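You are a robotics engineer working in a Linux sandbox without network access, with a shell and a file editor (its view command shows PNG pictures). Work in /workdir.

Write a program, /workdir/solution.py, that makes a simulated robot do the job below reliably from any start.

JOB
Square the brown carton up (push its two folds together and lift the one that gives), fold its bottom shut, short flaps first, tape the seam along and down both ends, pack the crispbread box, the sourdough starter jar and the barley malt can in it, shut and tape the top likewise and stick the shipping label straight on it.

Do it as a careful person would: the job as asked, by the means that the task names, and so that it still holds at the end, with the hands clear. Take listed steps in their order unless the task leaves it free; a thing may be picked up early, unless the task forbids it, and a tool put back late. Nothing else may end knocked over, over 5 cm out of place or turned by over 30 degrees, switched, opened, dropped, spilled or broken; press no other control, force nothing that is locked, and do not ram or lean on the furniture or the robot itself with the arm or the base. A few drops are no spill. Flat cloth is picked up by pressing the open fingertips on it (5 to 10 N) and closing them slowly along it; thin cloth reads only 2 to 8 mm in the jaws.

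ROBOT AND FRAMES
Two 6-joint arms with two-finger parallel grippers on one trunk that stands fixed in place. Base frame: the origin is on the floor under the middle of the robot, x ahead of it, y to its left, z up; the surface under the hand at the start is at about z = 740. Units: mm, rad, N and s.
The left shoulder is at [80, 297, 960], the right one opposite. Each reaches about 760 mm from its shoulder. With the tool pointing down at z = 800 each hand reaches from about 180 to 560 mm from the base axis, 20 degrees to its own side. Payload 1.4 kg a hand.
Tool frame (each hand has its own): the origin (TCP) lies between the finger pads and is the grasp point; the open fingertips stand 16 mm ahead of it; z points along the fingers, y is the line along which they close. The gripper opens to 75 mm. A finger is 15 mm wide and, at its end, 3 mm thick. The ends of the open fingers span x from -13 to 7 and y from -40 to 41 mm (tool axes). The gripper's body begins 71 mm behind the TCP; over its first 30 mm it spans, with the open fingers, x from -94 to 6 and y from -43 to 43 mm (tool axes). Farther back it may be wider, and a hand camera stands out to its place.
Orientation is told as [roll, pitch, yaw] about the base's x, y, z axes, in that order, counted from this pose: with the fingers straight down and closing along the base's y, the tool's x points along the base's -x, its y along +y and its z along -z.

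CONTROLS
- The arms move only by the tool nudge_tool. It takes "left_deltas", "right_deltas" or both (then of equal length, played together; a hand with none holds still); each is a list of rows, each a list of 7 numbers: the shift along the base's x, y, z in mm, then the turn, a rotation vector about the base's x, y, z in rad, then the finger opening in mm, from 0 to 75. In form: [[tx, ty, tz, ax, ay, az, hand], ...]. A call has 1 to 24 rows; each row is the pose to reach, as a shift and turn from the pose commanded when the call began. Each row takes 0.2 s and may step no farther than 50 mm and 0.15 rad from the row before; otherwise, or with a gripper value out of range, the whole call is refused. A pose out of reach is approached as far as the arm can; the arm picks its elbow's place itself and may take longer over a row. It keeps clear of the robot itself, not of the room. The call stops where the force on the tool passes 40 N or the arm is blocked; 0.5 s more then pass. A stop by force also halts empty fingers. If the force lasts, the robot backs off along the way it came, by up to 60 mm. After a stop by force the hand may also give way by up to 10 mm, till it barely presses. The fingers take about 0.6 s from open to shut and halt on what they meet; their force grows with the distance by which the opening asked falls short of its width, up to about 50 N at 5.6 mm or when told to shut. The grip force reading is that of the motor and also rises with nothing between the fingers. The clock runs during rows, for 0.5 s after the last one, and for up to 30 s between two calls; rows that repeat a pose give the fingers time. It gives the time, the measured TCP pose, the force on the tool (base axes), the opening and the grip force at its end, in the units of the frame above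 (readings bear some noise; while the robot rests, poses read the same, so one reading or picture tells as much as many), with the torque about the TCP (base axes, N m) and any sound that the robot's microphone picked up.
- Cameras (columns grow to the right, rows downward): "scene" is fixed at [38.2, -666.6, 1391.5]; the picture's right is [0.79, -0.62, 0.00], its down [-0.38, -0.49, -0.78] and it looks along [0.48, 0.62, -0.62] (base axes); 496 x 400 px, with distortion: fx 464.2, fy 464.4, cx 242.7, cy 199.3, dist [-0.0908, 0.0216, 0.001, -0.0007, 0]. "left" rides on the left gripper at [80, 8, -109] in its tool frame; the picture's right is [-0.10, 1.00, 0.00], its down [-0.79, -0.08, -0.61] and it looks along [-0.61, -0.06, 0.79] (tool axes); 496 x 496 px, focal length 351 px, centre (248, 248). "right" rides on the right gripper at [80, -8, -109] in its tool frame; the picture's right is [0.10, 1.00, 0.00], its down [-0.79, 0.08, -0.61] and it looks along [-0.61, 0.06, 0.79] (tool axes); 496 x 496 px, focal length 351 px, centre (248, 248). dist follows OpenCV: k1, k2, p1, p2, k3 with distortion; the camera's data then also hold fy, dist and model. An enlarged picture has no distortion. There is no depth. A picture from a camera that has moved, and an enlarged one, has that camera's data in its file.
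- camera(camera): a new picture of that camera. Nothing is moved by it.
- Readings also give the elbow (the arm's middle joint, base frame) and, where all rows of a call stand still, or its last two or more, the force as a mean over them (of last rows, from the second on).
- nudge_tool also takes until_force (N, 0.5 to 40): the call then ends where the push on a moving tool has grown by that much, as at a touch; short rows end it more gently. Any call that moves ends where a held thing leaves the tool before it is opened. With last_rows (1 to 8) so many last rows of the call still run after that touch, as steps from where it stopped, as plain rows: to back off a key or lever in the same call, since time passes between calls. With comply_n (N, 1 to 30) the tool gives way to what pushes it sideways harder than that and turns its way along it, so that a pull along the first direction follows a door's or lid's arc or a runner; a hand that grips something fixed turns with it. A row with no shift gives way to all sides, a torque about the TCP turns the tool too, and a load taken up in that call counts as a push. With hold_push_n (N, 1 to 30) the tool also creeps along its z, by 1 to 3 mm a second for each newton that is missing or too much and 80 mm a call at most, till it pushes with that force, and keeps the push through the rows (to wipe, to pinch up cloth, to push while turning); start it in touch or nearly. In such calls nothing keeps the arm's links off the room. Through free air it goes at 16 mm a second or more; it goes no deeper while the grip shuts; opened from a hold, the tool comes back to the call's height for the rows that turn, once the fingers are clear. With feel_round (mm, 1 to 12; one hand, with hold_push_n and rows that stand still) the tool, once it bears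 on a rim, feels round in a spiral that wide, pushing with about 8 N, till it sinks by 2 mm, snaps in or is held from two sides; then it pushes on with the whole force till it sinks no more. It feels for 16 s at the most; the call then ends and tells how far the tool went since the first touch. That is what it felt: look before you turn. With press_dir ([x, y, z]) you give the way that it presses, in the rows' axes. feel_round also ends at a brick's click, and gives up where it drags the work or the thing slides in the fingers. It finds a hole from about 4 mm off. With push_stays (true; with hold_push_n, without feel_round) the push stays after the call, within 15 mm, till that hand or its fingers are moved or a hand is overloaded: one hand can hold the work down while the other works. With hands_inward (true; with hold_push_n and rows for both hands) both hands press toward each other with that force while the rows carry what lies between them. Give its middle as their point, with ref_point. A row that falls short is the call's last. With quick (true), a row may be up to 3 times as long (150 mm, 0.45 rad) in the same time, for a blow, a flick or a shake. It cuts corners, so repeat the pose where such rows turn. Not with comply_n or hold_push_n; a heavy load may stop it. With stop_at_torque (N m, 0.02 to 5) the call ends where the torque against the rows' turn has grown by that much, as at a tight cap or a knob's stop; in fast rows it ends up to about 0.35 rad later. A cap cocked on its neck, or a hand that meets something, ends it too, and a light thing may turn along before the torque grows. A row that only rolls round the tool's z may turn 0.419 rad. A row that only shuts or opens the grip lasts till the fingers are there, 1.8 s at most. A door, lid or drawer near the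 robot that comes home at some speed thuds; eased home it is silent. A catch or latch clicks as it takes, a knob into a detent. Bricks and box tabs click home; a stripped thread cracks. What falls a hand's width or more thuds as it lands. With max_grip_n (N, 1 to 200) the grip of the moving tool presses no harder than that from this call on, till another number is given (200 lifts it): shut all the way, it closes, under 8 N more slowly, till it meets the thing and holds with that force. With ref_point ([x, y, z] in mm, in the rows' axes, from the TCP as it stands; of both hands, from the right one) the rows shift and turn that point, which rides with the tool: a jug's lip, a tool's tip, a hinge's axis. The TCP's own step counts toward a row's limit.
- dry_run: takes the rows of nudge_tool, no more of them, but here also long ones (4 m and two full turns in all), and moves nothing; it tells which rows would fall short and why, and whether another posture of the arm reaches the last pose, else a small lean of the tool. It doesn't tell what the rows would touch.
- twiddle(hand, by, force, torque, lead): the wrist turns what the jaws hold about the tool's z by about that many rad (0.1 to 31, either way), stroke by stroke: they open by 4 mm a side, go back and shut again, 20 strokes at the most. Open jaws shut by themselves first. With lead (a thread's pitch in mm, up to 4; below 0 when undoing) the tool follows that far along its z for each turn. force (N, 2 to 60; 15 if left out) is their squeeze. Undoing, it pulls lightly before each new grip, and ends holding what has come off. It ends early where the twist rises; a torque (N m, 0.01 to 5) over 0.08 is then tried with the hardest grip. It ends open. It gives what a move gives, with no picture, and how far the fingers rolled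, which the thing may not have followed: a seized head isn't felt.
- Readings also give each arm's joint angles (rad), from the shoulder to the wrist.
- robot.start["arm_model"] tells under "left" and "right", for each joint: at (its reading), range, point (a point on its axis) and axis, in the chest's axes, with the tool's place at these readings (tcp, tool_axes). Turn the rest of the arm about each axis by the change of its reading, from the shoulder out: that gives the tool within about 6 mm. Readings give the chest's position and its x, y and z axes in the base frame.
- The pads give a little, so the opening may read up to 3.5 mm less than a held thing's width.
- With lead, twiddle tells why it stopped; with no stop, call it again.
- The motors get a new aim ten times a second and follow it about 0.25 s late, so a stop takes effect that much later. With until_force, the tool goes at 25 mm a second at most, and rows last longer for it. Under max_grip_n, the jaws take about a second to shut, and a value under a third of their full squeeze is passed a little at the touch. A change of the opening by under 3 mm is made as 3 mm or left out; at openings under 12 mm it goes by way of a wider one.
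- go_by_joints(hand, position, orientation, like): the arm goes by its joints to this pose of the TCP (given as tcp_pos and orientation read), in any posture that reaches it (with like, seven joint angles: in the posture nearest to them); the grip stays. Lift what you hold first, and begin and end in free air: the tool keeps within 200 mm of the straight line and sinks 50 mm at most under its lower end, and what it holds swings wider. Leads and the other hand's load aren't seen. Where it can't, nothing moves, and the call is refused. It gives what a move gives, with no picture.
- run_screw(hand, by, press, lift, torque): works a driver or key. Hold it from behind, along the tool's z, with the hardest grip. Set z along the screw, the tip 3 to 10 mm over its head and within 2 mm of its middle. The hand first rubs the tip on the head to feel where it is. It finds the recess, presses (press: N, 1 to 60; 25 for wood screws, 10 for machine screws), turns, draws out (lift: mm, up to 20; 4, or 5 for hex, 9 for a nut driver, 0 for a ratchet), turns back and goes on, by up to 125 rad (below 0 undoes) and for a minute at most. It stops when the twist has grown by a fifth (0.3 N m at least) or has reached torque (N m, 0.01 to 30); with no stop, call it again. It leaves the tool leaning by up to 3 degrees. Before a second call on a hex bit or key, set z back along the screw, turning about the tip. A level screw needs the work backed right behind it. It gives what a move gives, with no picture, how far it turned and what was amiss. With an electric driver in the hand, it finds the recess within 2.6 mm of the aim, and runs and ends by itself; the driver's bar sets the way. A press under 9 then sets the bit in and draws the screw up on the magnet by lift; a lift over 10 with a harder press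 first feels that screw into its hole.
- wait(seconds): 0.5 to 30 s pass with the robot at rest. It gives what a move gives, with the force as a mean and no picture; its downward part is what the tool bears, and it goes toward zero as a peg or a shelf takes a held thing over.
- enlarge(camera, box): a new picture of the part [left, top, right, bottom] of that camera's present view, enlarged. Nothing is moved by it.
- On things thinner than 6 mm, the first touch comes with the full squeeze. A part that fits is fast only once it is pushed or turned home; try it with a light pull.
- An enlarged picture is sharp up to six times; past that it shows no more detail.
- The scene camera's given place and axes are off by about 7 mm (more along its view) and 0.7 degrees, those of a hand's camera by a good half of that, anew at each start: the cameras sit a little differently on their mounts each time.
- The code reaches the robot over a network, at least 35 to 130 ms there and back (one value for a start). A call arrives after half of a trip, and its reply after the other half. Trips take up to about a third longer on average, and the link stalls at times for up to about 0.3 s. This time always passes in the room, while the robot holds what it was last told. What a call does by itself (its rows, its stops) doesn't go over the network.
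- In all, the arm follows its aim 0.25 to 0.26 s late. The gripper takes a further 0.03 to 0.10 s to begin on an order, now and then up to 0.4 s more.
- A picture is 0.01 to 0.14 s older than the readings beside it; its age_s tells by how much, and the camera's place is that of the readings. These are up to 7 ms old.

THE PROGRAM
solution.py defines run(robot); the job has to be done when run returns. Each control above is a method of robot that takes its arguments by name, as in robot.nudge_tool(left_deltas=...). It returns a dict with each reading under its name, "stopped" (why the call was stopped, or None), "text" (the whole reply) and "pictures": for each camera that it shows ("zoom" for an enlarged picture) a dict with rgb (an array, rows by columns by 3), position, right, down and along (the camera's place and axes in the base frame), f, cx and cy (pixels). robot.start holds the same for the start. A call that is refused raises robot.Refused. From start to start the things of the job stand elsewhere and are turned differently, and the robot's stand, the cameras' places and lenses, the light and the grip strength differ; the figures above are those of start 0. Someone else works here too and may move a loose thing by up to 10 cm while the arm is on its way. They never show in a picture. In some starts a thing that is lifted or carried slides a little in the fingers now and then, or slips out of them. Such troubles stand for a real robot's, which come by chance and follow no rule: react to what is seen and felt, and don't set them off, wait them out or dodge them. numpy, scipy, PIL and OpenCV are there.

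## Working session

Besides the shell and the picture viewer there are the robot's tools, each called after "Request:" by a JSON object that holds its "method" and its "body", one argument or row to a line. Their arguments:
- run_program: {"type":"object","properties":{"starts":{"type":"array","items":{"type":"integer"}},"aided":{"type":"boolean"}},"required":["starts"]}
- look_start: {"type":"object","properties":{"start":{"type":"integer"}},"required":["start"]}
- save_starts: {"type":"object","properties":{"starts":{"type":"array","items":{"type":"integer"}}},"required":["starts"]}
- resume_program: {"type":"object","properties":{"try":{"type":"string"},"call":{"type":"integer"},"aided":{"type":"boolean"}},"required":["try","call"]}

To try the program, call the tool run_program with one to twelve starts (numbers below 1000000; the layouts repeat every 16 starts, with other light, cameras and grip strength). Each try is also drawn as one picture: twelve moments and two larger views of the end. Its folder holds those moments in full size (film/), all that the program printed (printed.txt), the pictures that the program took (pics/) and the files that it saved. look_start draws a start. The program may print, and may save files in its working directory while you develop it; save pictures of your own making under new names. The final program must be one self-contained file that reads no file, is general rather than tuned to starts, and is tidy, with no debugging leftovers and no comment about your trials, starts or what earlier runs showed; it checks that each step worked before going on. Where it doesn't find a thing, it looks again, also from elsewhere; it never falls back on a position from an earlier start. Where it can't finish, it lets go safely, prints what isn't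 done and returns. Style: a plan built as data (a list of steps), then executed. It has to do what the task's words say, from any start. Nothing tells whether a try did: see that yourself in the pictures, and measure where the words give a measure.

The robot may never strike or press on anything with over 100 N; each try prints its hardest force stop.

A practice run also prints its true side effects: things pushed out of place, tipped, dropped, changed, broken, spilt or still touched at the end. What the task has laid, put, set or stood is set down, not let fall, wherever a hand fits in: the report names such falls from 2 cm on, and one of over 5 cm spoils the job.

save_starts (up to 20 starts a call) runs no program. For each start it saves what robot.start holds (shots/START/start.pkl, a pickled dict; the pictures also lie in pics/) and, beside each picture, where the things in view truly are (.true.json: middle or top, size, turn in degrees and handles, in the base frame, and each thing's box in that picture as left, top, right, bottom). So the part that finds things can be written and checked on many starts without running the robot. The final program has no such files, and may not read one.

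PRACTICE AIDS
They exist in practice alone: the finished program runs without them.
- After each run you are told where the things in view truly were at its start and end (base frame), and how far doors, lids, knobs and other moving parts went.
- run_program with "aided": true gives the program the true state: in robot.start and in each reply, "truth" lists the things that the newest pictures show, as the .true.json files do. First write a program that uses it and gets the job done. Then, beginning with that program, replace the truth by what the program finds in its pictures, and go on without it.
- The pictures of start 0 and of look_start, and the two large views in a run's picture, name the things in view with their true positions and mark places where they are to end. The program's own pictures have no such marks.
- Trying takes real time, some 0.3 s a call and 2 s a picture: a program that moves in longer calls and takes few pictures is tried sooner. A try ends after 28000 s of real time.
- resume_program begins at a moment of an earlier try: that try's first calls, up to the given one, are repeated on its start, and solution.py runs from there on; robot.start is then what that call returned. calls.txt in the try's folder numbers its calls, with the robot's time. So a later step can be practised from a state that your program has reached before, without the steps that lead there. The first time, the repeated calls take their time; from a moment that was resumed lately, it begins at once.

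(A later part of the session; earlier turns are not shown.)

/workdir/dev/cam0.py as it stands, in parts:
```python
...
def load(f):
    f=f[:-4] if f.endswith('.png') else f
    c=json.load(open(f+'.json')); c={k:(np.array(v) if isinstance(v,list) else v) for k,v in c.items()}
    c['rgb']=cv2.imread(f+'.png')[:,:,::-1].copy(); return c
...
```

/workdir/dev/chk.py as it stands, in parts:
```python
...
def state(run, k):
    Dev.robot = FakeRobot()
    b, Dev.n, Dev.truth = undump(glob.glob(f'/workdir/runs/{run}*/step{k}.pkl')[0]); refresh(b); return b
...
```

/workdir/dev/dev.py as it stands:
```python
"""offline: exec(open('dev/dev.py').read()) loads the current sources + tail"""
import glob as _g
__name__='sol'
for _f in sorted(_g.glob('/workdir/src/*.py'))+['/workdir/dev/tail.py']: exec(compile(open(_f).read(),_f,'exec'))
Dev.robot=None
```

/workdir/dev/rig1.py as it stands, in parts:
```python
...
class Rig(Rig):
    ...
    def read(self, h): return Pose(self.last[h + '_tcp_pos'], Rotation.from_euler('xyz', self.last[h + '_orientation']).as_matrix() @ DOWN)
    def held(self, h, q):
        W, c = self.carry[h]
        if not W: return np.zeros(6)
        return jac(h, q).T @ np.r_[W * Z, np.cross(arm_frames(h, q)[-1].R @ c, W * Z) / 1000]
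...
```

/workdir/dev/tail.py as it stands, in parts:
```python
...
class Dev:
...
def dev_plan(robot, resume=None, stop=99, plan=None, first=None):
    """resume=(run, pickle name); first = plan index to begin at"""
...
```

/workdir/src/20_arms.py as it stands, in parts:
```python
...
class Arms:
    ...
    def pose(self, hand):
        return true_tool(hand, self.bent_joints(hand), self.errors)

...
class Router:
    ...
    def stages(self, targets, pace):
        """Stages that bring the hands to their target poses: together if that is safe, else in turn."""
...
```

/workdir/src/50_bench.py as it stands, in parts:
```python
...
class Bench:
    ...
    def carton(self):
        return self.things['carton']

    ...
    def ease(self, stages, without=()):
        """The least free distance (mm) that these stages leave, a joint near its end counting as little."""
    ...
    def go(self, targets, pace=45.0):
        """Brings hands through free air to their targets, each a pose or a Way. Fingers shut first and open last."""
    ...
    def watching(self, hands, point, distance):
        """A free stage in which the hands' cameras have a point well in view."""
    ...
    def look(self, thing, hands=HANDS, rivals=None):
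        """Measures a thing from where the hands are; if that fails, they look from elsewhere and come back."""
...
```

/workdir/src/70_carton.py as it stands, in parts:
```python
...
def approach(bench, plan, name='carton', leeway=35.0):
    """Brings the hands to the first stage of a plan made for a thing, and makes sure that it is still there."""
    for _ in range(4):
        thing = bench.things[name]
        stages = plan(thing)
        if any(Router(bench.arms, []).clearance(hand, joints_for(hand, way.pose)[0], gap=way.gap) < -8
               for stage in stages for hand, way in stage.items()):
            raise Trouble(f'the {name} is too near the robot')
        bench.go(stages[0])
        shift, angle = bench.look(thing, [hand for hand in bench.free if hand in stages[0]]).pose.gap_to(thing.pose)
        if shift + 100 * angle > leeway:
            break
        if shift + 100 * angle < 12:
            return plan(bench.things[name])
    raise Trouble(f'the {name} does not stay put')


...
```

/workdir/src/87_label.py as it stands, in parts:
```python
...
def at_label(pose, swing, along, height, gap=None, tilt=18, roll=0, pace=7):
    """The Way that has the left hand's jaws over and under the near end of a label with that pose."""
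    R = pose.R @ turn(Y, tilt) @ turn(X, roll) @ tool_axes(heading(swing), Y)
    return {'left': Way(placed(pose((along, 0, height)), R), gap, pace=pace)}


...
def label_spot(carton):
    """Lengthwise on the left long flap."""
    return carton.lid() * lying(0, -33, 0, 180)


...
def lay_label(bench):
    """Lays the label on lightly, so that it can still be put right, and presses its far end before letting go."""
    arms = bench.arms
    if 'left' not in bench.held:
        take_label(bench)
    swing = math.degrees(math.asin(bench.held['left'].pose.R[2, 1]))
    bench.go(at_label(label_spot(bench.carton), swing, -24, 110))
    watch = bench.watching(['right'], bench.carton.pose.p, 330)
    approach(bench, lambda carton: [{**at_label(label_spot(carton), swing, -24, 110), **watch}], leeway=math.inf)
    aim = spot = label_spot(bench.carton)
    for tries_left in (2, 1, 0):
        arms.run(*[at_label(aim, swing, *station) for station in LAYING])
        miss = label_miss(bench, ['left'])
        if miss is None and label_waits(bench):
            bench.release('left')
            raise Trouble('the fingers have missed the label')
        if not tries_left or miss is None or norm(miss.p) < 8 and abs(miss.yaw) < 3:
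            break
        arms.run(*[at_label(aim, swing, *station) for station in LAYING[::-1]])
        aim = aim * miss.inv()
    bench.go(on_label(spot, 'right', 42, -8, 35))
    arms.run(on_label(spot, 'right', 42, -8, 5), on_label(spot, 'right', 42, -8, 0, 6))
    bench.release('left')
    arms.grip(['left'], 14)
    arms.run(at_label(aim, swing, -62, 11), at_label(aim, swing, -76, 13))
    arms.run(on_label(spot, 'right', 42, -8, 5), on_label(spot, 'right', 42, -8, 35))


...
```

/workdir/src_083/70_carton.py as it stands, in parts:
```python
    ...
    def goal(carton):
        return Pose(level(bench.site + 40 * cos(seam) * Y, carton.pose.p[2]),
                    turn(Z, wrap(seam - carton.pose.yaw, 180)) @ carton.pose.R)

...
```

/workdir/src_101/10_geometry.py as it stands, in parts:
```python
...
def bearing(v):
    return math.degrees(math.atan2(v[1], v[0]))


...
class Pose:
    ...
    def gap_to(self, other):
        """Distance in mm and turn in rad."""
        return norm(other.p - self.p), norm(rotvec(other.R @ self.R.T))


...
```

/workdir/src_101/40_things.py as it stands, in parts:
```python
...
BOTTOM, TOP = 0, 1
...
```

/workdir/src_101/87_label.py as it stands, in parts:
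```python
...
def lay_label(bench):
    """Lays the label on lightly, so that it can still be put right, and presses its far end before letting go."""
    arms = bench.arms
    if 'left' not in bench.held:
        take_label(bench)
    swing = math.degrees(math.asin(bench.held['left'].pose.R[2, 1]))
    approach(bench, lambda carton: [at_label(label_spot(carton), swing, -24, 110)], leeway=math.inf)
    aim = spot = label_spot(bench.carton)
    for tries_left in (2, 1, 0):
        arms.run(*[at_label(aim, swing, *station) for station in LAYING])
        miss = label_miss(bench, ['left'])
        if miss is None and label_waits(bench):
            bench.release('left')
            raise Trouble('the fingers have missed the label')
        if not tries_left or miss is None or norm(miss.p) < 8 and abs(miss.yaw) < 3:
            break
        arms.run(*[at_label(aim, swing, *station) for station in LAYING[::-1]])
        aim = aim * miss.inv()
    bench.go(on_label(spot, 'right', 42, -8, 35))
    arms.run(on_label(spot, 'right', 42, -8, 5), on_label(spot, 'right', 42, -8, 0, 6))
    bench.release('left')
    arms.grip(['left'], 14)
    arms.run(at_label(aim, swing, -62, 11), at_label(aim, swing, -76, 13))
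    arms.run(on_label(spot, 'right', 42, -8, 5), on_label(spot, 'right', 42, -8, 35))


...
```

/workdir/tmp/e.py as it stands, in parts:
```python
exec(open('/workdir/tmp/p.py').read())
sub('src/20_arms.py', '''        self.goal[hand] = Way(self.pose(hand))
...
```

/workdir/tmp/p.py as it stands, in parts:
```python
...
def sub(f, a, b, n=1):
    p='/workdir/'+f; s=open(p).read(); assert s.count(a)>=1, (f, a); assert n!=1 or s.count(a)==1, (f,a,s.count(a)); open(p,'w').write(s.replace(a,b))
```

```bash
cd /workdir; cat > tmp/t3.py <<'E'
exec(open('/workdir/dev/chk.py').read())
b = state('101_start16', '20_1'); 
for sw in (0, -15, -30, 15, 30):
  hover = at_label(label_spot(b.carton), sw, -24, 110); b.arms.goal['left'] = hover['left']; b.arms.sent['left'] = hover['left'].pose
  for dy, d in ((0, 380), (0, 420), (60, 330), (60, 380), (100, 350)):
    w = b.watching(['right'], b.carton.pose.p - dy * Y, d); print(sw, dy, d, w['right'].pose.p, 'yaw %.0f' % bearing(-w['right'].pose.R[:, 0]), '%.0f' % b.ease([w]), end=' | ')
  print()
print(math.degrees(math.asin(b.held['left'].pose.R[2, 1])))
E
python3 tmp/t3.py
```

```text
0 0 380 [ 425.7 -127.7  982.3] yaw 81 -6 | 0 0 420 [ 420.7 -158.  1008. ] yaw 81 1 | 0 60 330 [ 420.  -147.4  950.2] yaw 75 -12 | 0 60 380 [ 410.2 -184.4  982.3] yaw 75 1 | 0 100 350 [ 406.2 -199.2  963. ] yaw 71 -1 | 
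-15 0 380 [ 425.7 -127.7  982.3] yaw 81 31 | -15 0 420 [ 420.7 -158.  1008. ] yaw 81 41 | -15 60 330 [ 420.  -147.4  950.2] yaw 75 29 | -15 60 380 [ 410.2 -184.4  982.3] yaw 75 45 | -15 100 350 [ 416.5 -169.1  985.5] yaw 71 42 | 
-30 0 380 [ 425.7 -127.7  982.3] yaw 81 59 | -30 0 420 [ 355.9 -135.2 1008. ] yaw 61 40 | -30 60 330 [ 427.5 -119.   970.2] yaw 75 40 | -30 60 380 [ 377.7 -130.9 1008.5] yaw 55 40 | -30 100 350 [ 382.3 -150.2  985.5] yaw 51 48 | 
15 0 380 [ 431.5  -92.7 1008.5] yaw 81 -23 | 15 0 420 [ 305.5  -18.2 1039.1] yaw 21 -40 | 15 60 330 [392.6 -17.6 987. ] yaw -5 -14 | 15 60 380 [ 384.3  -71.1 1031.2] yaw 35 -19 | 15 100 350 [ 383.8  -51.9 1004.7] yaw -9 -7 | 
30 0 380 [ 431.5  -92.7 1008.5] yaw 81 -27 | 30 0 420 [ 302.7  -91.6 1008. ] yaw 41 -40 | 30 60 330 [392.6 -17.6 987. ] yaw -5 -14 | 30 60 380 [ 384.3  -71.1 1031.2] yaw 35 -19 | 30 100 350 [ 383.8  -51.9 1004.7] yaw -9 -7 | 
-1.856746150024256e-15
```

```bash
cd /workdir; rm -f tmp/a.png; cat dev/see; dev/see 101_start16 549 551 571
```

```text
#!/usr/bin/env python3
"""see RUN n1 n2 ... : stack see sheets"""
import sys,glob,cv2,numpy as np,os
d=sorted(glob.glob('/workdir/runs/'+sys.argv[1]+'*'))[-1]; ims=[]
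if os.path.exists('/workdir/tmp/a.png'): os.remove('/workdir/tmp/a.png')
for n in sys.argv[2:]:
    im=cv2.imread(f'{d}/see{int(n):03d}.jpg'); cv2.putText(im,n,(5,20),0,.7,(255,255,255),2); ims.append(im)
rows=[[]]
for im in ims:
    if sum(i.shape[1] for i in rows[-1])+im.shape[1]>1600: rows.append([])
    rows[-1].append(im)
rows=[np.hstack(r) for r in rows]; w=max(r.shape[1] for r in rows)
cv2.imwrite('/workdir/tmp/a.png',np.vstack([np.pad(r,((0,0),(0,w-r.shape[1]),(0,0))) for r in rows]))
```

View /workdir/tmp/a.png

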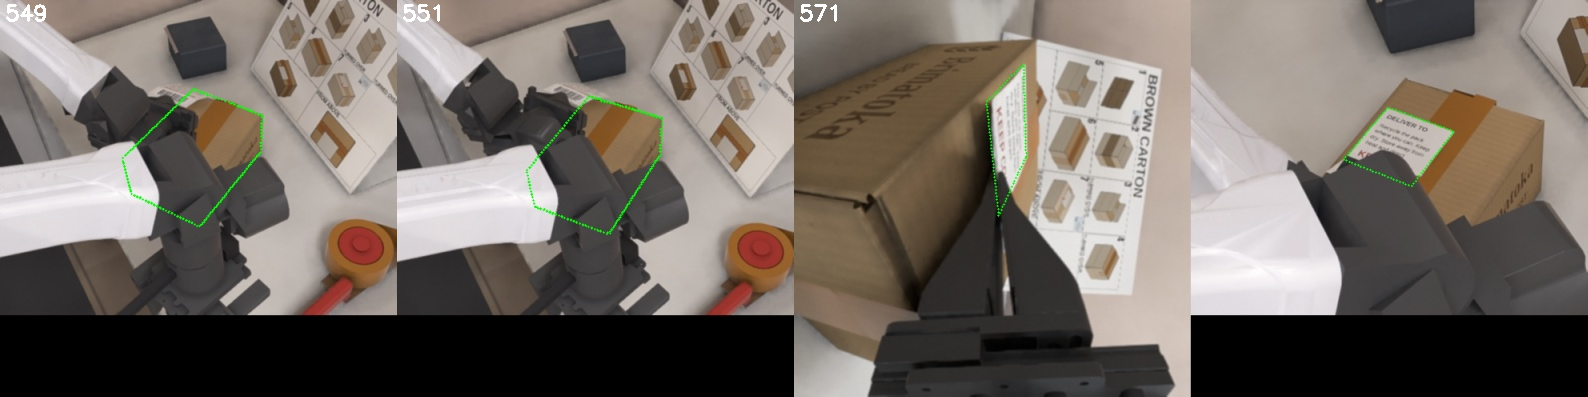

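```bash
cd /workdir; cat > tmp/e1.py <<'E'
exec(open('/workdir/tmp/p.py').read())
sub('src/87_label.py', '''    bench.go(at_label(label_spot(bench.carton), swing, -24, 110))
    watch = bench.watching(['right'], bench.carton.pose.p, 330)
    approach(bench, lambda carton: [{**at_label(label_spot(carton), swing, -24, 110), **watch}], leeway=math.inf)
''', '''    approach(bench, lambda carton: [at_label(label_spot(carton), swing, -24, 110)], leeway=math.inf)
''')
sub('src/70_carton.py', '''        shift, angle = bench.look(thing, [hand for hand in bench.free if hand in stages[0]]).pose.gap_to(thing.pose)
''', '''        cameras = [hand for hand in stages[0] if not bench.arms.load[hand].weight]
        shift, angle = bench.look(thing, cameras).pose.gap_to(thing.pose)
''')
E
python3 tmp/e1.py; cat > dev/exp.py <<'E'
TRIES = 3
_tumble = tumble
def traced(bench, **kw):
    Dev.trace = kw['end_up'] == BOTTOM
    try: _tumble(bench, **kw)
    finally: Dev.trace = False
PLAN = [s._replace(action=traced) if s.action is _tumble else s for s in PLAN]
def run(robot):
    dev_plan(robot)
E
dev/build; cat src/60_goods.py src/85_pack.py; timeout 500 python3 dev/dry.py 2 2>&1 | tail -8
```

```text
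2711 lines


# ---------------------------------------------------------------- taking and setting down

HOVER = 45.0


def backed_off(pose, distance=HOVER):
    return pose.shifted(-distance * pose.R[:, 2])


def hand_for(thing):
    return 'left' if thing.pose.p[1] > 0 else 'right'


def grips_on(thing, leans):
    """Tool poses, in the thing's axes, that take it by its top."""
    yaws, shifts = (range(0, 360, 20), (0,)) if thing.round_one else ((0, 180), (0, -22))
    return [Pose(shift * heading(yaw) + (thing.high[2] - 20) * Z, down(yaw, lean))
            for lean in leans for yaw in yaws for shift in shifts]


def grip_ease(bench, hand, thing, grip):
    pose = thing.pose * grip
    return bench.ease([{hand: Way(pose, 75)}, {hand: Way(backed_off(pose), 75)}], without=[thing.name])


def take(bench, hand, thing, grip, gap=75.0):
    """Closes the hand on a thing, after a last look from just above it. Where someone has moved it, it has a new home."""
    arms, expected = bench.arms, thing.pose
    for _ in range(4):
        bench.go({hand: Way(backed_off(thing.pose * grip), gap)})
        seen = bench.look(thing, [hand])
        moved, thing = (seen.pose * grip).gap_to(backed_off(arms.aim(hand), -HOVER)), seen
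        if moved[0] < 12 and moved[1] < 0.15:
            break
    else:
        raise Trouble(f'the {thing.name} does not stay put')
    if grip_ease(bench, hand, thing, grip) < -8 and thing.name != GUN.name:
        raise Trouble(f'there is no room for the fingers at the {thing.name}')
    pose = thing.pose * grip
    arms.run({hand: Way(backed_off(pose, HOVER - 12), pace=12)}, {hand: Way(pose, pace=10, rest=1)})
    arms.settle(hand)
    arms.grip([hand], 0, thing.width, thing.squeeze)
    if not bench.grips(hand, thing):
        raise Trouble(f'the fingers have missed the {thing.name}')
    if thing.name != GUN.name or thing.pose.gap_to(expected)[0] > 20:
        bench.homes[thing.name] = thing.pose
    bench.hold(hand, thing, arms.pose(hand).inv() * thing.pose)


def set_down(bench, hand, pose, gap=75.0, away=None):
    """Lowers what the hand holds from just above that pose, opens the fingers and draws them away."""
    arms, thing = bench.arms, bench.held[hand]
    tool = pose * thing.pose.inv()
    arms.run({hand: Way(tool.shifted(9 * Z), pace=8)},
             {hand: Way(tool, force=-(1.5 + thing.weight) * Z, at=thing.pose.p, pace=4, rest=2)})
    if arms.tip(hand)[2] > arms.aim(hand)(TIP)[2] + 25:
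        raise Trouble(f'the {thing.name} does not go down')
    bench.check_grip(hand)
    bench.release(hand, pose)
    arms.run({hand: Way(tool, gap)})
    arms.grip([hand], gap)
    arms.run({hand: Way(backed_off(tool, HOVER + 10) if away is None else tool.shifted(away), pace=12)})


def carry_to(bench, hand, pose):
    """Sets what the hand holds down at that pose on the table."""
    thing = bench.held[hand]
    bench.go({hand: pose.shifted(22 * Z) * thing.pose.inv()}, pace=25)
    set_down(bench, hand, pose)
    bench.look((thing.kind.moved(pose) if pose.R[2, 2] > 0.9 else thing.moved(pose)), [hand])


def move_aside(bench, thing, spot):
    """Stands a good upright on that spot."""
    hand = hand_for(thing)
    yaws = range(0, 360, 40) if thing.round_one or not thing.upright else bearing(spot - FOOT[hand]) + vec(0, 180)
    goals = [lying(*level(spot, TABLE - thing.low[2]), yaw) for yaw in yaws]
    grips = grips_on(thing, (5, 20) if thing.upright else (42, 52, 62))
    grips = sorted(grips, key=lambda grip: -min(25.0, grip_ease(bench, hand, thing, grip)))[:8]
    grip, goal = max(itertools.product(grips, goals), key=lambda pair: min(
        grip_ease(bench, hand, thing, pair[0]), grip_ease(bench, hand, thing.moved(pair[1]), pair[0]), 25.0)
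        - 3 * pair[1].gap_to(thing.pose)[1])
    take(bench, hand, thing, grip)
    bench.lift(hand, 22)
    carry_to(bench, hand, goal)


def clear_place(bench):
    """Chooses where to square the carton up, and moves the goods out of the way of that work."""
    def rehearsal(site):
        stages, carton, track = [], bench.carton, [bench.carton]
        while not lies_ready(carton, site):
            moves, cartons = flat_shift(bench.arms, carton, site)
            stages, carton, track = stages + moves, cartons[-1], track + cartons
        return stages + squaring(carton), track

    def merit(site):
        stages, track = rehearsal(site)
        rim = np.vstack([carton.footprint() for carton in track[3:]] + [level(site, TABLE + 5)])
        free = [off_block(rim, 0, *bench.things[name].block()) for name in (GUN.name, FEEDER.name)]
        free.append(bench.ease(stages, without=['carton'] + [good.name for good in GOODS]) + 10)
        return min(*free, 20.0) - 0.02 * abs(site[1] + 30)

    bench.flat_site = max((bench.site + y * Y for y in range(-110, 51, 20)), key=merit)
    stages, track = rehearsal(bench.flat_site)
    stages.append({'right': Way(bench.homes[GUN.name] * GUN_GRIP['right'], 50)})
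    balls = np.vstack([np.column_stack([way.pose(on_tool[:, :3]), on_tool[:, 3]]) for stage in stages
                       for hand, way in stage.items() for on_tool in [hand_balls(hand, 40)]])
    swept = [carton.block() for carton in track] + [block(Pose(bench.site), (-200, -220, 0), (200, 260, 200))]

    def freedom(thing, spots):
        others = [other.block() for name, other in bench.things.items() if name not in (thing.name, 'carton')]
        middles, radii = spots[:, None] + thing.balls[:, :3] @ thing.pose.R.T, thing.balls[:, 3]
        return np.min([off_balls(middles, radii, balls[:, :3], balls[:, 3])]
                      + [off_block(middles, radii, *part) for part in swept], 0), \
            np.min([off_block(middles, radii, *part) for part in others], 0)

    for good in sorted(GOODS, key=lambda good: -abs(bench.things[good.name].pose.p[1])):
        thing = bench.things[good.name]
        hand, now = hand_for(thing), freedom(thing, thing.pose.p[None])[0][0]
        if now > 15:
            continue
        spots = np.array([(x, y, thing.pose.p[2]) for x in np.arange(bench.edge + thing.high[0] + 15, 540, 10)
                          for y in np.arange(bench.ends[0] + 25, bench.ends[1] - 20, 10) if y * SIDE[hand] > 0])
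        work, neighbours = freedom(thing.moved(Pose(thing.pose.p)), spots)
        merits = np.minimum(np.minimum(work, 45), neighbours - 5) - 0.03 * np.linalg.norm(spots - thing.pose.p, axis=1)
        if work[np.argmax(merits)] > now + 10:
            move_aside(bench, thing, spots[np.argmax(merits)])


# ---------------------------------------------------------------- packing

ASIDE = mirrored(270, 280, 1000, -50, 15, 0)
OVER_FLAPS = 190.0


def best_taken(bench, hand, thing, grip):
    """Of the turns that leave the thing looking the same, the one that suits the grip best."""
    twins = [thing.moved(thing.pose.turned(Z, angle)) for angle in range(0, 360, thing.period or 15)]
    return max(twins, key=lambda twin: min(30.0, grip_ease(bench, hand, twin, grip))
               - 0.02 * abs(wrap(twin.pose.yaw - bearing(twin.pose.p - FOOT[hand]))))


def handy_spot(bench, hand, good, grip):
    """A free spot near the good where it is easy to take with that grip."""
    others = bench.blocks([good.name])[1:]

    def merit(spot):
        stood = good.moved(lying(*spot, bearing(spot - FOOT[hand])))
        room = min(off_block(stood.pose(good.balls[:, :3]), good.balls[:, 3], *part) for part in others)
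        return min(room - 15, grip_ease(bench, hand, stood, grip), 25.0) - 0.03 * norm(spot - good.pose.p)

    return max((vec(x, y, TABLE - good.low[2]) for x in np.arange(bench.edge + 65, 580, 30)
                for y in np.arange(bench.ends[0] + 25, bench.ends[1] - 20, 30) if y * SIDE[hand] > 150), key=merit)


def is_in_carton(bench, good, place):
    """Whether a good that has slipped at that place, over the carton, shows in it or is nowhere else to be seen."""
    floor = bench.carton.floor()
    if np.any(np.abs(floor.inv()(place)[:2]) > (LONG / 2 + 10, WIDE / 2 + 10)):
        return False
    mouth = floor(np.array([(x, y, 168) for x in range(-96, 97, 4) for y in range(-60, 61, 4)]))
    shown = max(np.nansum(bench.eyes.shade([view], mouth, good.shapes[0][0]) > 0.6) for view in bench.sights)
    return shown > 12 or not bench.retrieve(good.name)


def shoving(floor, lean):
    """Ways in which closed fingertips push a good into the far left corner, where open ones have no room."""
    def way(x, y, height, side=0, pace=9, rest=0):
        return Way(floor * placed(vec(x, y, height), down(0, lean, side)), 0, pace=pace, rest=rest)

    return [way(72, -24, 95, rest=4), way(64, -24, 18), way(68, -5, 18, 4, 5), way(74, 15, 18, 8, 4, 1), way(64, -8, 22), way(70, -8, 100)]


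def pack(bench, good, hand, lean, entry, place, shift=0.0, cornered=False):
    """Lowers a good between the flaps at `entry` (x, y, yaw on the carton's floor) and brings it to `place` (x, y)."""
    arms, other = bench.arms, OTHER[hand]
    if good.name in bench.packed:
        return
    bring_round(bench)
    bench.go({other: Way(ASIDE[other], 75)})
    grip = Pose((shift, 0, bench.things[good.name].high[2] - 16), down(0, lean))
    for moves_left in (2, 1, 0):
        good = best_taken(bench, hand, bench.things[good.name], grip)
        if not moves_left or good.upright and grip_ease(bench, hand, good, grip) > 0:
            break
        move_aside(bench, good, handy_spot(bench, hand, good, grip))
    take(bench, hand, good, grip)
    bench.lift(hand, 30)

    def over(carton, height, slant=0.0):
        foot = carton.floor() * lying(*entry[:2], height + good.high[0] * sin(slant), entry[2])
        return {hand: Way(foot * Pose(R=turn(Y, -slant)) * Pose(-good.low[2] * Z) * bench.held[hand].pose.inv(), pace=10)}

    approach(bench, lambda carton: [{**over(carton, OVER_FLAPS, 14), other: Way(ASIDE[other])}])
    floor, ways_in = bench.carton.floor(), [over(bench.carton, *station) for station in ((OVER_FLAPS, 14), (115,), (50,))]
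    arms.run(*ways_in)
    if arms.miss(hand) > 20:
        raise Trouble(f'the {good.name} does not go in')
    set_down(bench, hand, floor * lying(*place, -good.low[2], entry[2]), good.width + 8, 60 * Z)
    bench.packed.add(bench.things.pop(good.name).name)
    if cornered:
        arms.run(*together(**{hand: shoving(floor, lean)}))
    arms.run(*ways_in[1::-1])
dry 2 calls 525 pictures 138 sim s 875 cpu 27
   least room step 4 0.11 r J4
   least room step 21 0.10 l J4
```

Request:
{"method": "run_program", "body": {
  "starts": [23,43,44,45],
  "aided": true
}}

```text
start 23: the program ran to its end; ended at 327 s after 178 calls; force stops 0; side effects: none; picture: runs/102_start23/film.png
truly, at the start (base frame, mm): brown carton middle [449.0, 7.0, 742.0], turned -75.0 degrees; crispbread box middle [383.0, 222.0, 773.0], turned -56.0 degrees; brown carton inside top [406.0, -4.0, 818.0], turned -75.0 degrees; sourdough starter jar middle [379.0, -444.0, 776.0], turned -20.0 degrees; barley malt can middle [421.0, -314.0, 775.0], turned 77.0 degrees; shipping label middle [620.0, 209.0, 815.0], turned -93.0 degrees; brown carton back bottom flap middle [402.0, -160.0, 751.0], turned to 0.0 degrees (shut 90.0, open 0.0); brown carton left bottom flap middle [358.0, 20.0, 748.0], turned to 0.0 degrees (shut 90.0, open 0.0); brown carton front bottom flap middle [364.0, -15.0, 742.0], turned to 0.0 degrees (shut 90.0, open 0.0); brown carton back wall middle [488.0, -137.0, 751.0], turned to 178.0 degrees (shut 90.0, open 0.0); brown carton right wall middle [497.0, -172.0, 744.0], turned to 2.0 degrees (shut 90.0, open 0.0); brown carton left wall middle [440.0, 41.0, 748.0], turned to 2.0 degrees (shut 90.0, open 0.0); brown carton back top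 flap middle [574.0, -115.0, 751.0], turned to 0.0 degrees (shut 90.0, open 0.0); brown carton right top flap middle [579.0, -150.0, 744.0], turned to -0.0 degrees (shut 90.0, open 0.0); brown carton left top flap middle [523.0, 63.0, 748.0], turned to 0.0 degrees (shut 90.0, open 0.0); brown carton front top flap middle [535.0, 30.0, 742.0], turned to 0.0 degrees (shut 90.0, open 0.0)
truly, at the end (base frame, mm): brown carton middle [462.0, -5.0, 742.0], turned -86.0 degrees; crispbread box middle [380.0, 254.0, 773.0], turned -8.0 degrees; sourdough starter jar middle [379.0, -444.0, 776.0], turned -20.0 degrees; barley malt can middle [354.0, -348.0, 775.0], turned 77.0 degrees; shipping label middle [620.0, 209.0, 815.0], turned -93.0 degrees; brown carton back bottom flap middle [374.0, -15.0, 896.0], turned to -1.0 degrees (shut 90.0, open 0.0); brown carton back wall middle [462.0, -10.0, 895.0], turned to 91.7 degrees (shut 90.0, open 0.0); brown carton right bottom flap middle [384.0, -125.0, 818.0], turned to -0.8 degrees (shut 90.0, open 0.0); brown carton right wall middle [469.0, -119.0, 819.0], turned to 88.3 degrees (shut 90.0, open 0.0); brown carton left bottom flap middle [371.0, 98.0, 819.0], turned to 1.2 degrees (shut 90.0, open 0.0); brown carton back top flap middle [551.0, -4.0, 896.0], turned to -0.8 degrees (shut 90.0, open 0.0); brown carton left wall middle [455.0, 104.0, 819.0], turned to 88.3 degrees (shut 90.0, open 0.0); brown carton right top flap middle [554.0, -114.0, 818.0], turned to -0.0 degrees (shut 90.0, open 0.0); brown carton left top flap middle [540.0, 109.0, 819.0], turned to 1.1 degrees (shut 90.0, open 0.0); brown carton front bottom flap middle [374.0, -11.0, 742.0], turned to 0.5 degrees (shut 90.0, open 0.0); label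 feeder middle [646.0, 208.0, 777.0], turned -93.0 degrees
truly, parts that move: brown carton back bottom flap turns from 90 (shut) to 0 (open) degrees: 0 at the start, -1 to 0 on the way, -1 at the end; brown carton left bottom flap turns from 90 (shut) to 0 (open) degrees: 0 at the start, 0 to 3.2 on the way, 1.2 at the end; brown carton front bottom flap turns from 90 (shut) to 0 (open) degrees: 0 at the start, 0 to 0.6 on the way, 0.5 at the end; brown carton back wall turns from 90 (shut) to 0 (open) degrees: 178 at the start, 45 to 178 on the way, 91.7 at the end; brown carton right wall turns from 90 (shut) to 0 (open) degrees: 2 at the start, 2 to 135 on the way, 88.3 at the end; brown carton left wall turns from 90 (shut) to 0 (open) degrees: 2 at the start, 2 to 135 on the way, 88.3 at the end; brown carton back top flap turns from 90 (shut) to 0 (open) degrees: 0 at the start, -1.5 to 0 on the way, -0.8 at the end; brown carton right top flap turns from 90 (shut) to 0 (open) degrees: -0 at the start, -0 to -0 on the way, -0 at the end

start 43: the program ran to its end; ended at 1220 s after 683 calls; force stops 1, the hardest at 40 N; side effects: none; picture: runs/102_start43/film.png
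truly, at the start (base frame, mm): brown carton middle [469.0, 126.0, 742.0], turned -26.0 degrees; crispbread box middle [379.0, 398.0, 773.0], turned -132.0 degrees; brown carton inside top [449.0, 86.0, 818.0], turned -26.0 degrees; sourdough starter jar middle [426.0, -380.0, 776.0], turned -8.0 degrees; barley malt can middle [475.0, -271.0, 775.0], turned -49.0 degrees; shipping label middle [526.0, 392.0, 815.0], turned -113.0 degrees; brown carton left wall middle [438.0, 141.0, 748.0], turned to 2.0 degrees (shut 90.0, open 0.0); brown carton left top flap middle [475.0, 217.0, 748.0], turned to 0.0 degrees (shut 90.0, open 0.0); brown carton left bottom flap middle [400.0, 65.0, 748.0], turned to 0.0 degrees (shut 90.0, open 0.0); brown carton front top flap middle [509.0, 205.0, 742.0], turned to 0.0 degrees (shut 90.0, open 0.0); brown carton front bottom flap middle [430.0, 46.0, 742.0], turned to 0.1 degrees (shut 90.0, open 0.0); label feeder middle [550.0, 382.0, 777.0], turned -113.0 degrees; brown carton back wall middle [603.0, 59.0, 751.0], turned to 178.0 degrees (shut 90.0, open 0.0); brown carton back top flap middle [643.0, 139.0, 751.0], turned to 0.0 degrees (shut 90.0, open 0.0); brown carton back bottom flap middle [564.0, -20.0, 751.0], turned to 0.0 degrees (shut 90.0, open 0.0); brown carton right bottom flap middle [597.0, -33.0, 744.0], turned to -0.0 degrees (shut 90.0, open 0.0)
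truly, at the end (base frame, mm): brown carton middle [410.0, 98.0, 792.0], turned 31.0 degrees; shipping label middle [415.0, 172.0, 740.0], turned -40.0 degrees; brown carton left top flap middle [389.0, -3.0, 836.0], turned to 94.5 degrees (shut 90.0, open 0.0); brown carton front top flap middle [430.0, 65.0, 843.0], turned to 90.2 degrees (shut 90.0, open 0.0); brown carton back top flap middle [475.0, 3.0, 843.0], turned to 90.1 degrees (shut 90.0, open 0.0); brown carton left wall middle [357.0, -24.0, 792.0], turned to 87.5 degrees (shut 90.0, open 0.0); brown carton right top flap middle [517.0, 71.0, 839.0], turned to 89.9 degrees (shut 90.0, open 0.0); brown carton back wall middle [495.0, -30.0, 792.0], turned to 92.5 degrees (shut 90.0, open 0.0); brown carton left bottom flap middle [389.0, -3.0, 747.0], turned to 91.7 degrees (shut 90.0, open 0.0); brown carton right wall middle [549.0, 92.0, 792.0], turned to 87.5 degrees (shut 90.0, open 0.0); brown carton back bottom flap middle [475.0, 3.0, 742.0], turned to 90.0 degrees (shut 90.0, open 0.0); label feeder middle [550.0, 382.0, 777.0], turned -113.0 degrees
truly, parts that move: brown carton left wall turns from 90 (shut) to 0 (open) degrees: 2 at the start, 2 to 135 on the way, 87.5 at the end; brown carton left top flap turns from 90 (shut) to 0 (open) degrees: 0 at the start, 0 to 172 on the way, 94.5 at the end; brown carton left bottom flap turns from 90 (shut) to 0 (open) degrees: 0 at the start, 0 to 172 on the way, 91.7 at the end; brown carton front top flap turns from 90 (shut) to 0 (open) degrees: 0 at the start, -2.5 to 90.3 on the way, 90.2 at the end; brown carton front bottom flap turns from 90 (shut) to 0 (open) degrees: 0.1 at the start, -1.5 to 90.5 on the way, 90 at the end; brown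 carton back wall turns from 90 (shut) to 0 (open) degrees: 178 at the start, 45 to 178 on the way, 92.5 at the end; brown carton back top flap turns from 90 (shut) to 0 (open) degrees: 0 at the start, -1.1 to 90.3 on the way, 90.1 at the end; brown carton back bottom flap turns from 90 (shut) to 0 (open) degrees: 0 at the start, -1.5 to 90.5 on the way, 90 at the end

start 44: the program ran to its end; ended at 1051 s after 613 calls; force stops 0; side effects: none; picture: runs/102_start44/film.png
truly, at the start (base frame, mm): crispbread box middle [448.0, 308.0, 773.0], turned -41.0 degrees; brown carton inside top [501.0, 40.0, 818.0], turned -156.0 degrees; sourdough starter jar middle [349.0, -284.0, 776.0], turned -136.0 degrees; barley malt can middle [321.0, -429.0, 775.0], turned 161.0 degrees; brown carton right top flap middle [384.0, -152.0, 744.0], turned to -0.0 degrees (shut 90.0, open 0.0); brown carton right wall middle [349.0, -75.0, 744.0], turned to 2.0 degrees (shut 90.0, open 0.0); brown carton back top flap middle [417.0, -142.0, 751.0], turned to 0.0 degrees (shut 90.0, open 0.0); brown carton back wall middle [382.0, -61.0, 751.0], turned to 178.0 degrees (shut 90.0, open 0.0); brown carton right bottom flap middle [316.0, 3.0, 744.0], turned to -0.0 degrees (shut 90.0, open 0.0); brown carton back bottom flap middle [346.0, 21.0, 751.0], turned to 0.0 degrees (shut 90.0, open 0.0); brown carton front bottom flap middle [484.0, 81.0, 742.0], turned to 0.0 degrees (shut 90.0, open 0.0); brown carton left bottom flap middle [517.0, 91.0, 748.0], turned to 0.0 degrees (shut 90.0, open 0.0); brown carton front top flap middle [555.0, -82.0, 742.0], turned to 0.0 degrees (shut 90.0, open 0.0); brown carton left top flap middle [585.0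, -64.0, 748.0], turned to 0.0 degrees (shut 90.0, open 0.0); brown carton left wall middle [551.0, 13.0, 748.0], turned to 2.0 degrees (shut 90.0, open 0.0); bakery door lever middle [138.0, 536.0, 1021.0], turned to -0.0 degrees (shut 0.0, open 40.0)
truly, at the end (base frame, mm): brown carton middle [412.0, 93.0, 792.0], turned 32.0 degrees; shipping label middle [440.0, 59.0, 845.0], turned -58.0 degrees; bakery door lever middle [138.0, 536.0, 1021.0], turned to -0.0 degrees (shut 0.0, open 40.0); brown carton front top flap middle [432.0, 60.0, 843.0], turned to 90.2 degrees (shut 90.0, open 0.0); brown carton left wall middle [361.0, -30.0, 792.0], turned to 87.5 degrees (shut 90.0, open 0.0); brown carton left top flap middle [393.0, -9.0, 836.0], turned to 94.3 degrees (shut 90.0, open 0.0); brown carton right top flap middle [519.0, 67.0, 839.0], turned to 89.9 degrees (shut 90.0, open 0.0); red tape gun middle [577.0, -356.0, 769.0], turned 2.0 degrees; label feeder middle [606.0, 313.0, 777.0], turned -95.0 degrees; brown carton back top flap middle [479.0, -1.0, 843.0], turned to 90.0 degrees (shut 90.0, open 0.0); brown carton right wall middle [550.0, 89.0, 792.0], turned to 87.5 degrees (shut 90.0, open 0.0); brown carton back wall middle [499.0, -34.0, 792.0], turned to 92.5 degrees (shut 90.0, open 0.0); bakery door middle [-150.0, 536.0, 999.0], turned to 0.0 degrees (shut 0.0, open 100.0)
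truly, parts that move: brown carton right top flap turns from 90 (shut) to 0 (open) degrees: -0 at the start, -0 to 105.8 on the way, 89.9 at the end; brown carton right wall turns from 90 (shut) to 0 (open) degrees: 2 at the start, 2 to 135 on the way, 87.5 at the end; brown carton back top flap turns from 90 (shut) to 0 (open) degrees: 0 at the start, -1.5 to 90.3 on the way, 90 at the end; brown carton back wall turns from 90 (shut) to 0 (open) degrees: 178 at the start, 45 to 178 on the way, 92.5 at the end; brown carton right bottom flap turns from 90 (shut) to 0 (open) degrees: -0 at the start, -0.1 to 172 on the way, 90 at the end; brown carton back bottom flap turns from 90 (shut) to 0 (open) degrees: 0 at the start, -1.5 to 90.5 on the way, 90 at the end; brown carton front bottom flap turns from 90 (shut) to 0 (open) degrees: 0 at the start, -1.5 to 90.5 on the way, 90 at the end; brown carton left bottom flap turns from 90 (shut) to 0 (open) degrees: 0 at the start, 0 to 172 on the way, 91.7 at the end

start 45: the program ran to its end; ended at 347 s after 284 calls; force stops 5, the hardest at 40 N; side effects: pk label feed is still touched; picture: runs/102_start45/film.png
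truly, at the start (base frame, mm): brown carton middle [389.0, 123.0, 742.0], turned -76.0 degrees; crispbread box middle [330.0, 316.0, 773.0], turned 159.0 degrees; brown carton inside top [346.0, 112.0, 818.0], turned -76.0 degrees; sourdough starter jar middle [301.0, -286.0, 776.0], turned -79.0 degrees; barley malt can middle [341.0, -203.0, 775.0], turned -29.0 degrees; shipping label middle [489.0, 364.0, 815.0], turned -119.0 degrees; bakery door lever middle [89.0, 636.0, 1021.0], turned to -0.0 degrees (shut 0.0, open 40.0); brown carton back bottom flap middle [339.0, -44.0, 751.0], turned to 0.0 degrees (shut 90.0, open 0.0); brown carton back wall middle [425.0, -22.0, 751.0], turned to 178.0 degrees (shut 90.0, open 0.0); brown carton front bottom flap middle [303.0, 102.0, 742.0], turned to 0.0 degrees (shut 90.0, open 0.0); brown carton left bottom flap middle [298.0, 137.0, 748.0], turned to 0.0 degrees (shut 90.0, open 0.0); brown carton back top flap middle [511.0, 0.0, 751.0], turned to 0.0 degrees (shut 90.0, open 0.0); brown carton left wall middle [380.0, 157.0, 748.0], turned to 2.0 degrees (shut 90.0, open 0.0); brown carton front top flap middle [475.0, 145.0, 742.0], turned to 0.0 degrees (shut 90.0, open 0.0); brown carton left top flap middle [463.0, 178.0, 748.0], turned to 0.0 degrees (shut 90.0, open 0.0); label feeder middle [512.0, 352.0, 777.0], turned -119.0 degrees
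truly, at the end (base frame, mm): brown carton middle [460.0, 165.0, 742.0], turned -91.0 degrees; crispbread box middle [300.0, 372.0, 773.0], turned -163.0 degrees; brown carton inside top [415.0, 166.0, 818.0], turned -91.0 degrees; sourdough starter jar middle [251.0, -311.0, 776.0], turned -79.0 degrees; shipping label middle [489.0, 364.0, 815.0], turned -119.0 degrees; brown carton left wall middle [461.0, 200.0, 748.0], turned to 2.0 degrees (shut 90.0, open 0.0); brown carton right wall middle [456.0, -20.0, 744.0], turned to 2.0 degrees (shut 90.0, open 0.0); label feeder middle [512.0, 351.0, 777.0], turned -119.0 degrees; brown carton right bottom flap middle [371.0, -18.0, 744.0], turned to -0.0 degrees (shut 90.0, open 0.0); brown carton left bottom flap middle [376.0, 202.0, 748.0], turned to 0.0 degrees (shut 90.0, open 0.0); brown carton back wall middle [456.0, 15.0, 751.0], turned to 178.0 degrees (shut 90.0, open 0.0); brown carton left top flap middle [546.0, 198.0, 748.0], turned to 0.3 degrees (shut 90.0, open 0.0); brown carton front bottom flap middle [371.0, 167.0, 742.0], turned to 0.1 degrees (shut 90.0, open 0.0); brown carton back bottom flap middle [368.0, 17.0, 751.0], turned to 0.0 degrees (shut 90.0, open 0.0); brown carton front top flap middle [549.0, 163.0, 742.0], turned to 0.0 degrees (shut 90.0, open 0.0); brown carton back top flap middle [545.0, 13.0, 751.0], turned to 0.0 degrees (shut 90.0, open 0.0)
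truly, parts that move: bakery door lever turns from 0 (shut) to 40 (open) degrees: -0 at the start, -0 to -0 on the way, -0 at the end; brown carton back bottom flap turns from 90 (shut) to 0 (open) degrees: 0 at the start, 0 to 0 on the way, 0 at the end; brown carton back wall turns from 90 (shut) to 0 (open) degrees: 178 at the start, 178 to 178 on the way, 178 at the end; brown carton front bottom flap turns from 90 (shut) to 0 (open) degrees: 0 at the start, 0 to 0.1 on the way, 0.1 at the end; brown carton left bottom flap turns from 90 (shut) to 0 (open) degrees: 0 at the start, 0 to 0 on the way, 0 at the end; brown carton back top flap turns from 90 (shut) to 0 (open) degrees: 0 at the start, 0 to 0 on the way, 0 at the end; brown carton left wall turns from 90 (shut) to 0 (open) degrees: 2 at the start, 2 to 2 on the way, 2 at the end; brown carton front top flap turns from 90 (shut) to 0 (open) degrees: 0 at the start, 0 to 0 on the way, 0 at the end
```

```bash
cd /workdir; N=40 dev/brief 102
```

```text
#### 102_start23
== step 0 after call 0 clock 0.0 real 0 find the things
TROUBLE 4 Trouble('the carton has not gone over') tumble:1820 < traced:2707
   recovered; held {} packed set()
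TROUBLE 4 Trouble('the carton has not gone over') tumble:1820 < traced:2707
   recovered; held {} packed set()
TROUBLE 4 Trouble('the carton has not gone over') tumble:1820 < traced:2707
== step 99 after call 178 clock 326.5 real 520 END FAILED
   before step 4: fold 88    before step 4: fold 88    before step 4: fold 88 
#### 102_start43
== step 0 after call 0 clock 0.0 real 0 find the things
[26] find crispbread box m=0.53
TROUBLE 4 Trouble('the carton has not gone over') tumble:1820 < traced:2707
   recovered; held {} packed set()
  [547] >> stopped in row 1 (left hand): the force on the tool passed its limit at 40 N (the readings are from after the stop); the commanded pose is now the measured one
TROUBLE 20 Trouble('stopped in row 1 (left hand): the force on the tool passed its limit at 40 N (the readings are from after the stop)') after_stop:494 < run:477 < run_stages:2621 < grip:503 < take_l
Could not lay the label on the carton: stopped in row 1 (left hand): the force on the tool passed its limit at 40 N (the readings are from after the stop).
   recovered; held {} packed {'crispbread box', 'sourdough starter jar', 'barley malt can'}
[562] see label feeder NOT FOUND; expected label feeder [524.5 392.7 815.0] yaw -22.5 | err [109.5 220.7 75.0] yaw -40.0 tilt 180
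[562] find label feeder None
[566] see label feeder NOT FOUND; expected label feeder [524.5 392.7 815.0] yaw -22.5 | err [109.5 220.7 75.0] yaw -40.0 tilt 180
[566] find label feeder None
[570] see label feeder NOT FOUND; expected label feeder [524.5 392.7 815.0] yaw -22.5 | err [109.5 220.7 75.0] yaw -40.0 tilt 180
[570] find label feeder None
[586] see shipping label NOT FOUND; expected shipping label [435.2 62.5 844.9] yaw 31.0 | err [20.2 -109.5 104.9] yaw -40.0 tilt 180
[603] see shipping label NOT FOUND; expected shipping label [435.4 62.8 844.9] yaw 31.3 | err [20.4 -109.2 104.9] yaw -40.0 tilt 180
TROUBLE 21 Trouble('the label is not on the carton') press_label:2386
   recovered; held {} packed {'crispbread box', 'sourdough starter jar', 'barley malt can'}
[626] see shipping label NOT FOUND; expected shipping label [435.4 62.6 844.9] yaw 31.0 | err [20.4 -109.4 104.9] yaw -40.0 tilt 180
[643] see shipping label NOT FOUND; expected shipping label [435.5 62.9 844.9] yaw 31.3 | err [20.5 -109.1 104.9] yaw -40.0 tilt 180
TROUBLE 21 Trouble('the label is not on the carton') press_label:2386
   recovered; held {} packed {'crispbread box', 'sourdough starter jar', 'barley malt can'}
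[666] see shipping label NOT FOUND; expected shipping label [435.3 62.6 844.9] yaw 31.0 | err [20.3 -109.4 104.9] yaw -40.0 tilt 180
[683] see shipping label NOT FOUND; expected shipping label [435.4 62.9 844.9] yaw 31.3 | err [20.4 -109.1 104.9] yaw -40.0 tilt 180
TROUBLE 21 Trouble('the label is not on the carton') press_label:2386
== step 99 after call 683 clock 1219.4 real 2100 END FAILED
   before step 4: fold 89    before step 4: fold 89    before step 5: fold 97 
    goods crispbread box [-5.6 4.2 29.0] [446.0, 34.0, 777.0] y120.0 t0
    goods sourdough starter jar [74.3 42.9 35.0] [495.0, 108.0, 783.0] y47.0 t0
    goods barley malt can [50.4 -20.9 34.0] [507.0, 41.0, 782.0] y-3.0 t0
[683] see shipping label NOT FOUND; expected shipping label [435.4 62.9 844.9] yaw 31.3 | err [20.4 -109.1 104.9] yaw -40.0 tilt 180
#### 102_start44
== step 0 after call 0 clock 0.0 real 0 find the things
  [358] >> stopped in row 5 (right hand): the held thing left the tool; the commanded pose is now the measured one
TROUBLE 13 Trouble('stopped in row 5 (right hand): the held thing left the tool') after_stop:494 < run:477 < run_stages:2621 < go:1329 < approach:1646 < pack:2283
Could not pack the can: stopped in row 5 (right hand): the held thing left the tool.
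[372] find barley malt can m=0.59
[372] find barley malt can None
   recovered; held {} packed {'sourdough starter jar'}
== step 23 after call 613 clock 1051.1 real 1889 END
   before step 4: fold 88    before step 5: fold 97 
    goods crispbread box [-3.0 -1.9 29.0] [454.0, 26.0, 777.0] y-58.0 t0
    goods sourdough starter jar [74.1 44.2 35.0] [495.0, 106.0, 783.0] y-23.0 t0
    goods barley malt can [46.4 -21.0 34.0] [506.0, 36.0, 782.0] y-86.0 t0
[612] see shipping label [440.4 59.5 844.9] yaw 32.1 | err [0.4 0.5 -0.1] yaw -58.0 tilt 0 m=0.74 moved 3
#### 102_start45
== step 0 after call 0 clock 0.0 real 0 find the things
[27] find sourdough starter jar m=0.57
  [122] >> stopped in row 6 (left hand): the force on the tool passed its limit at 40 N (the readings are from after the stop); the commanded pose is now the measured one
TROUBLE 3 Trouble('stopped in row 6 (left hand): the force on the tool passed its limit at 40 N (the readings are from after the stop)') after_stop:494 < run:477 < run_stages:2621 < prise_open:1720 < 
Could not square the carton up: stopped in row 6 (left hand): the force on the tool passed its limit at 40 N (the readings are from after the stop).
   recovered; held {} packed set()
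  [215] >> stopped in row 5 (left hand): the force on the tool passed its limit at 40 N (the readings are from after the stop); the commanded pose is now the measured one
TROUBLE 3 Trouble('stopped in row 5 (left hand): the force on the tool passed its limit at 40 N (the readings are from after the stop)') after_stop:494 < run:477 < run_stages:2621 < prise_open:1720 < 
Could not square the carton up: stopped in row 5 (left hand): the force on the tool passed its limit at 40 N (the readings are from after the stop).
   recovered; held {} packed set()
  [238] >> stopped in row 5 (left hand): the force on the tool passed its limit at 40 N (the readings are from after the stop); the commanded pose is now the measured one
TROUBLE 2 Trouble('stopped in row 5 (left hand): the force on the tool passed its limit at 40 N (the readings are from after the stop)') after_stop:494 < run:477 < run_stages:2621 < lay_ready:1664
Could not lay the carton ready: stopped in row 5 (left hand): the force on the tool passed its limit at 40 N (the readings are from after the stop).
   recovered; held {} packed set()
  [261] >> stopped in row 6 (left hand): the force on the tool passed its limit at 40 N (the readings are from after the stop); the commanded pose is now the measured one
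TROUBLE 2 Trouble('stopped in row 6 (left hand): the force on the tool passed its limit at 40 N (the readings are from after the stop)') after_stop:494 < run:477 < run_stages:2621 < lay_ready:1664
Could not lay the carton ready: stopped in row 6 (left hand): the force on the tool passed its limit at 40 N (the readings are from after the stop).
   recovered; held {} packed set()
  [284] >> stopped in row 5 (left hand): the force on the tool passed its limit at 40 N (the readings are from after the stop); the commanded pose is now the measured one
TROUBLE 2 Trouble('stopped in row 5 (left hand): the force on the tool passed its limit at 40 N (the readings are from after the stop)') after_stop:494 < run:477 < run_stages:2621 < lay_ready:1664
Could not lay the carton ready: stopped in row 5 (left hand): the force on the tool passed its limit at 40 N (the readings are from after the stop).
== step 99 after call 284 clock 347.4 real 554 END FAILED
```

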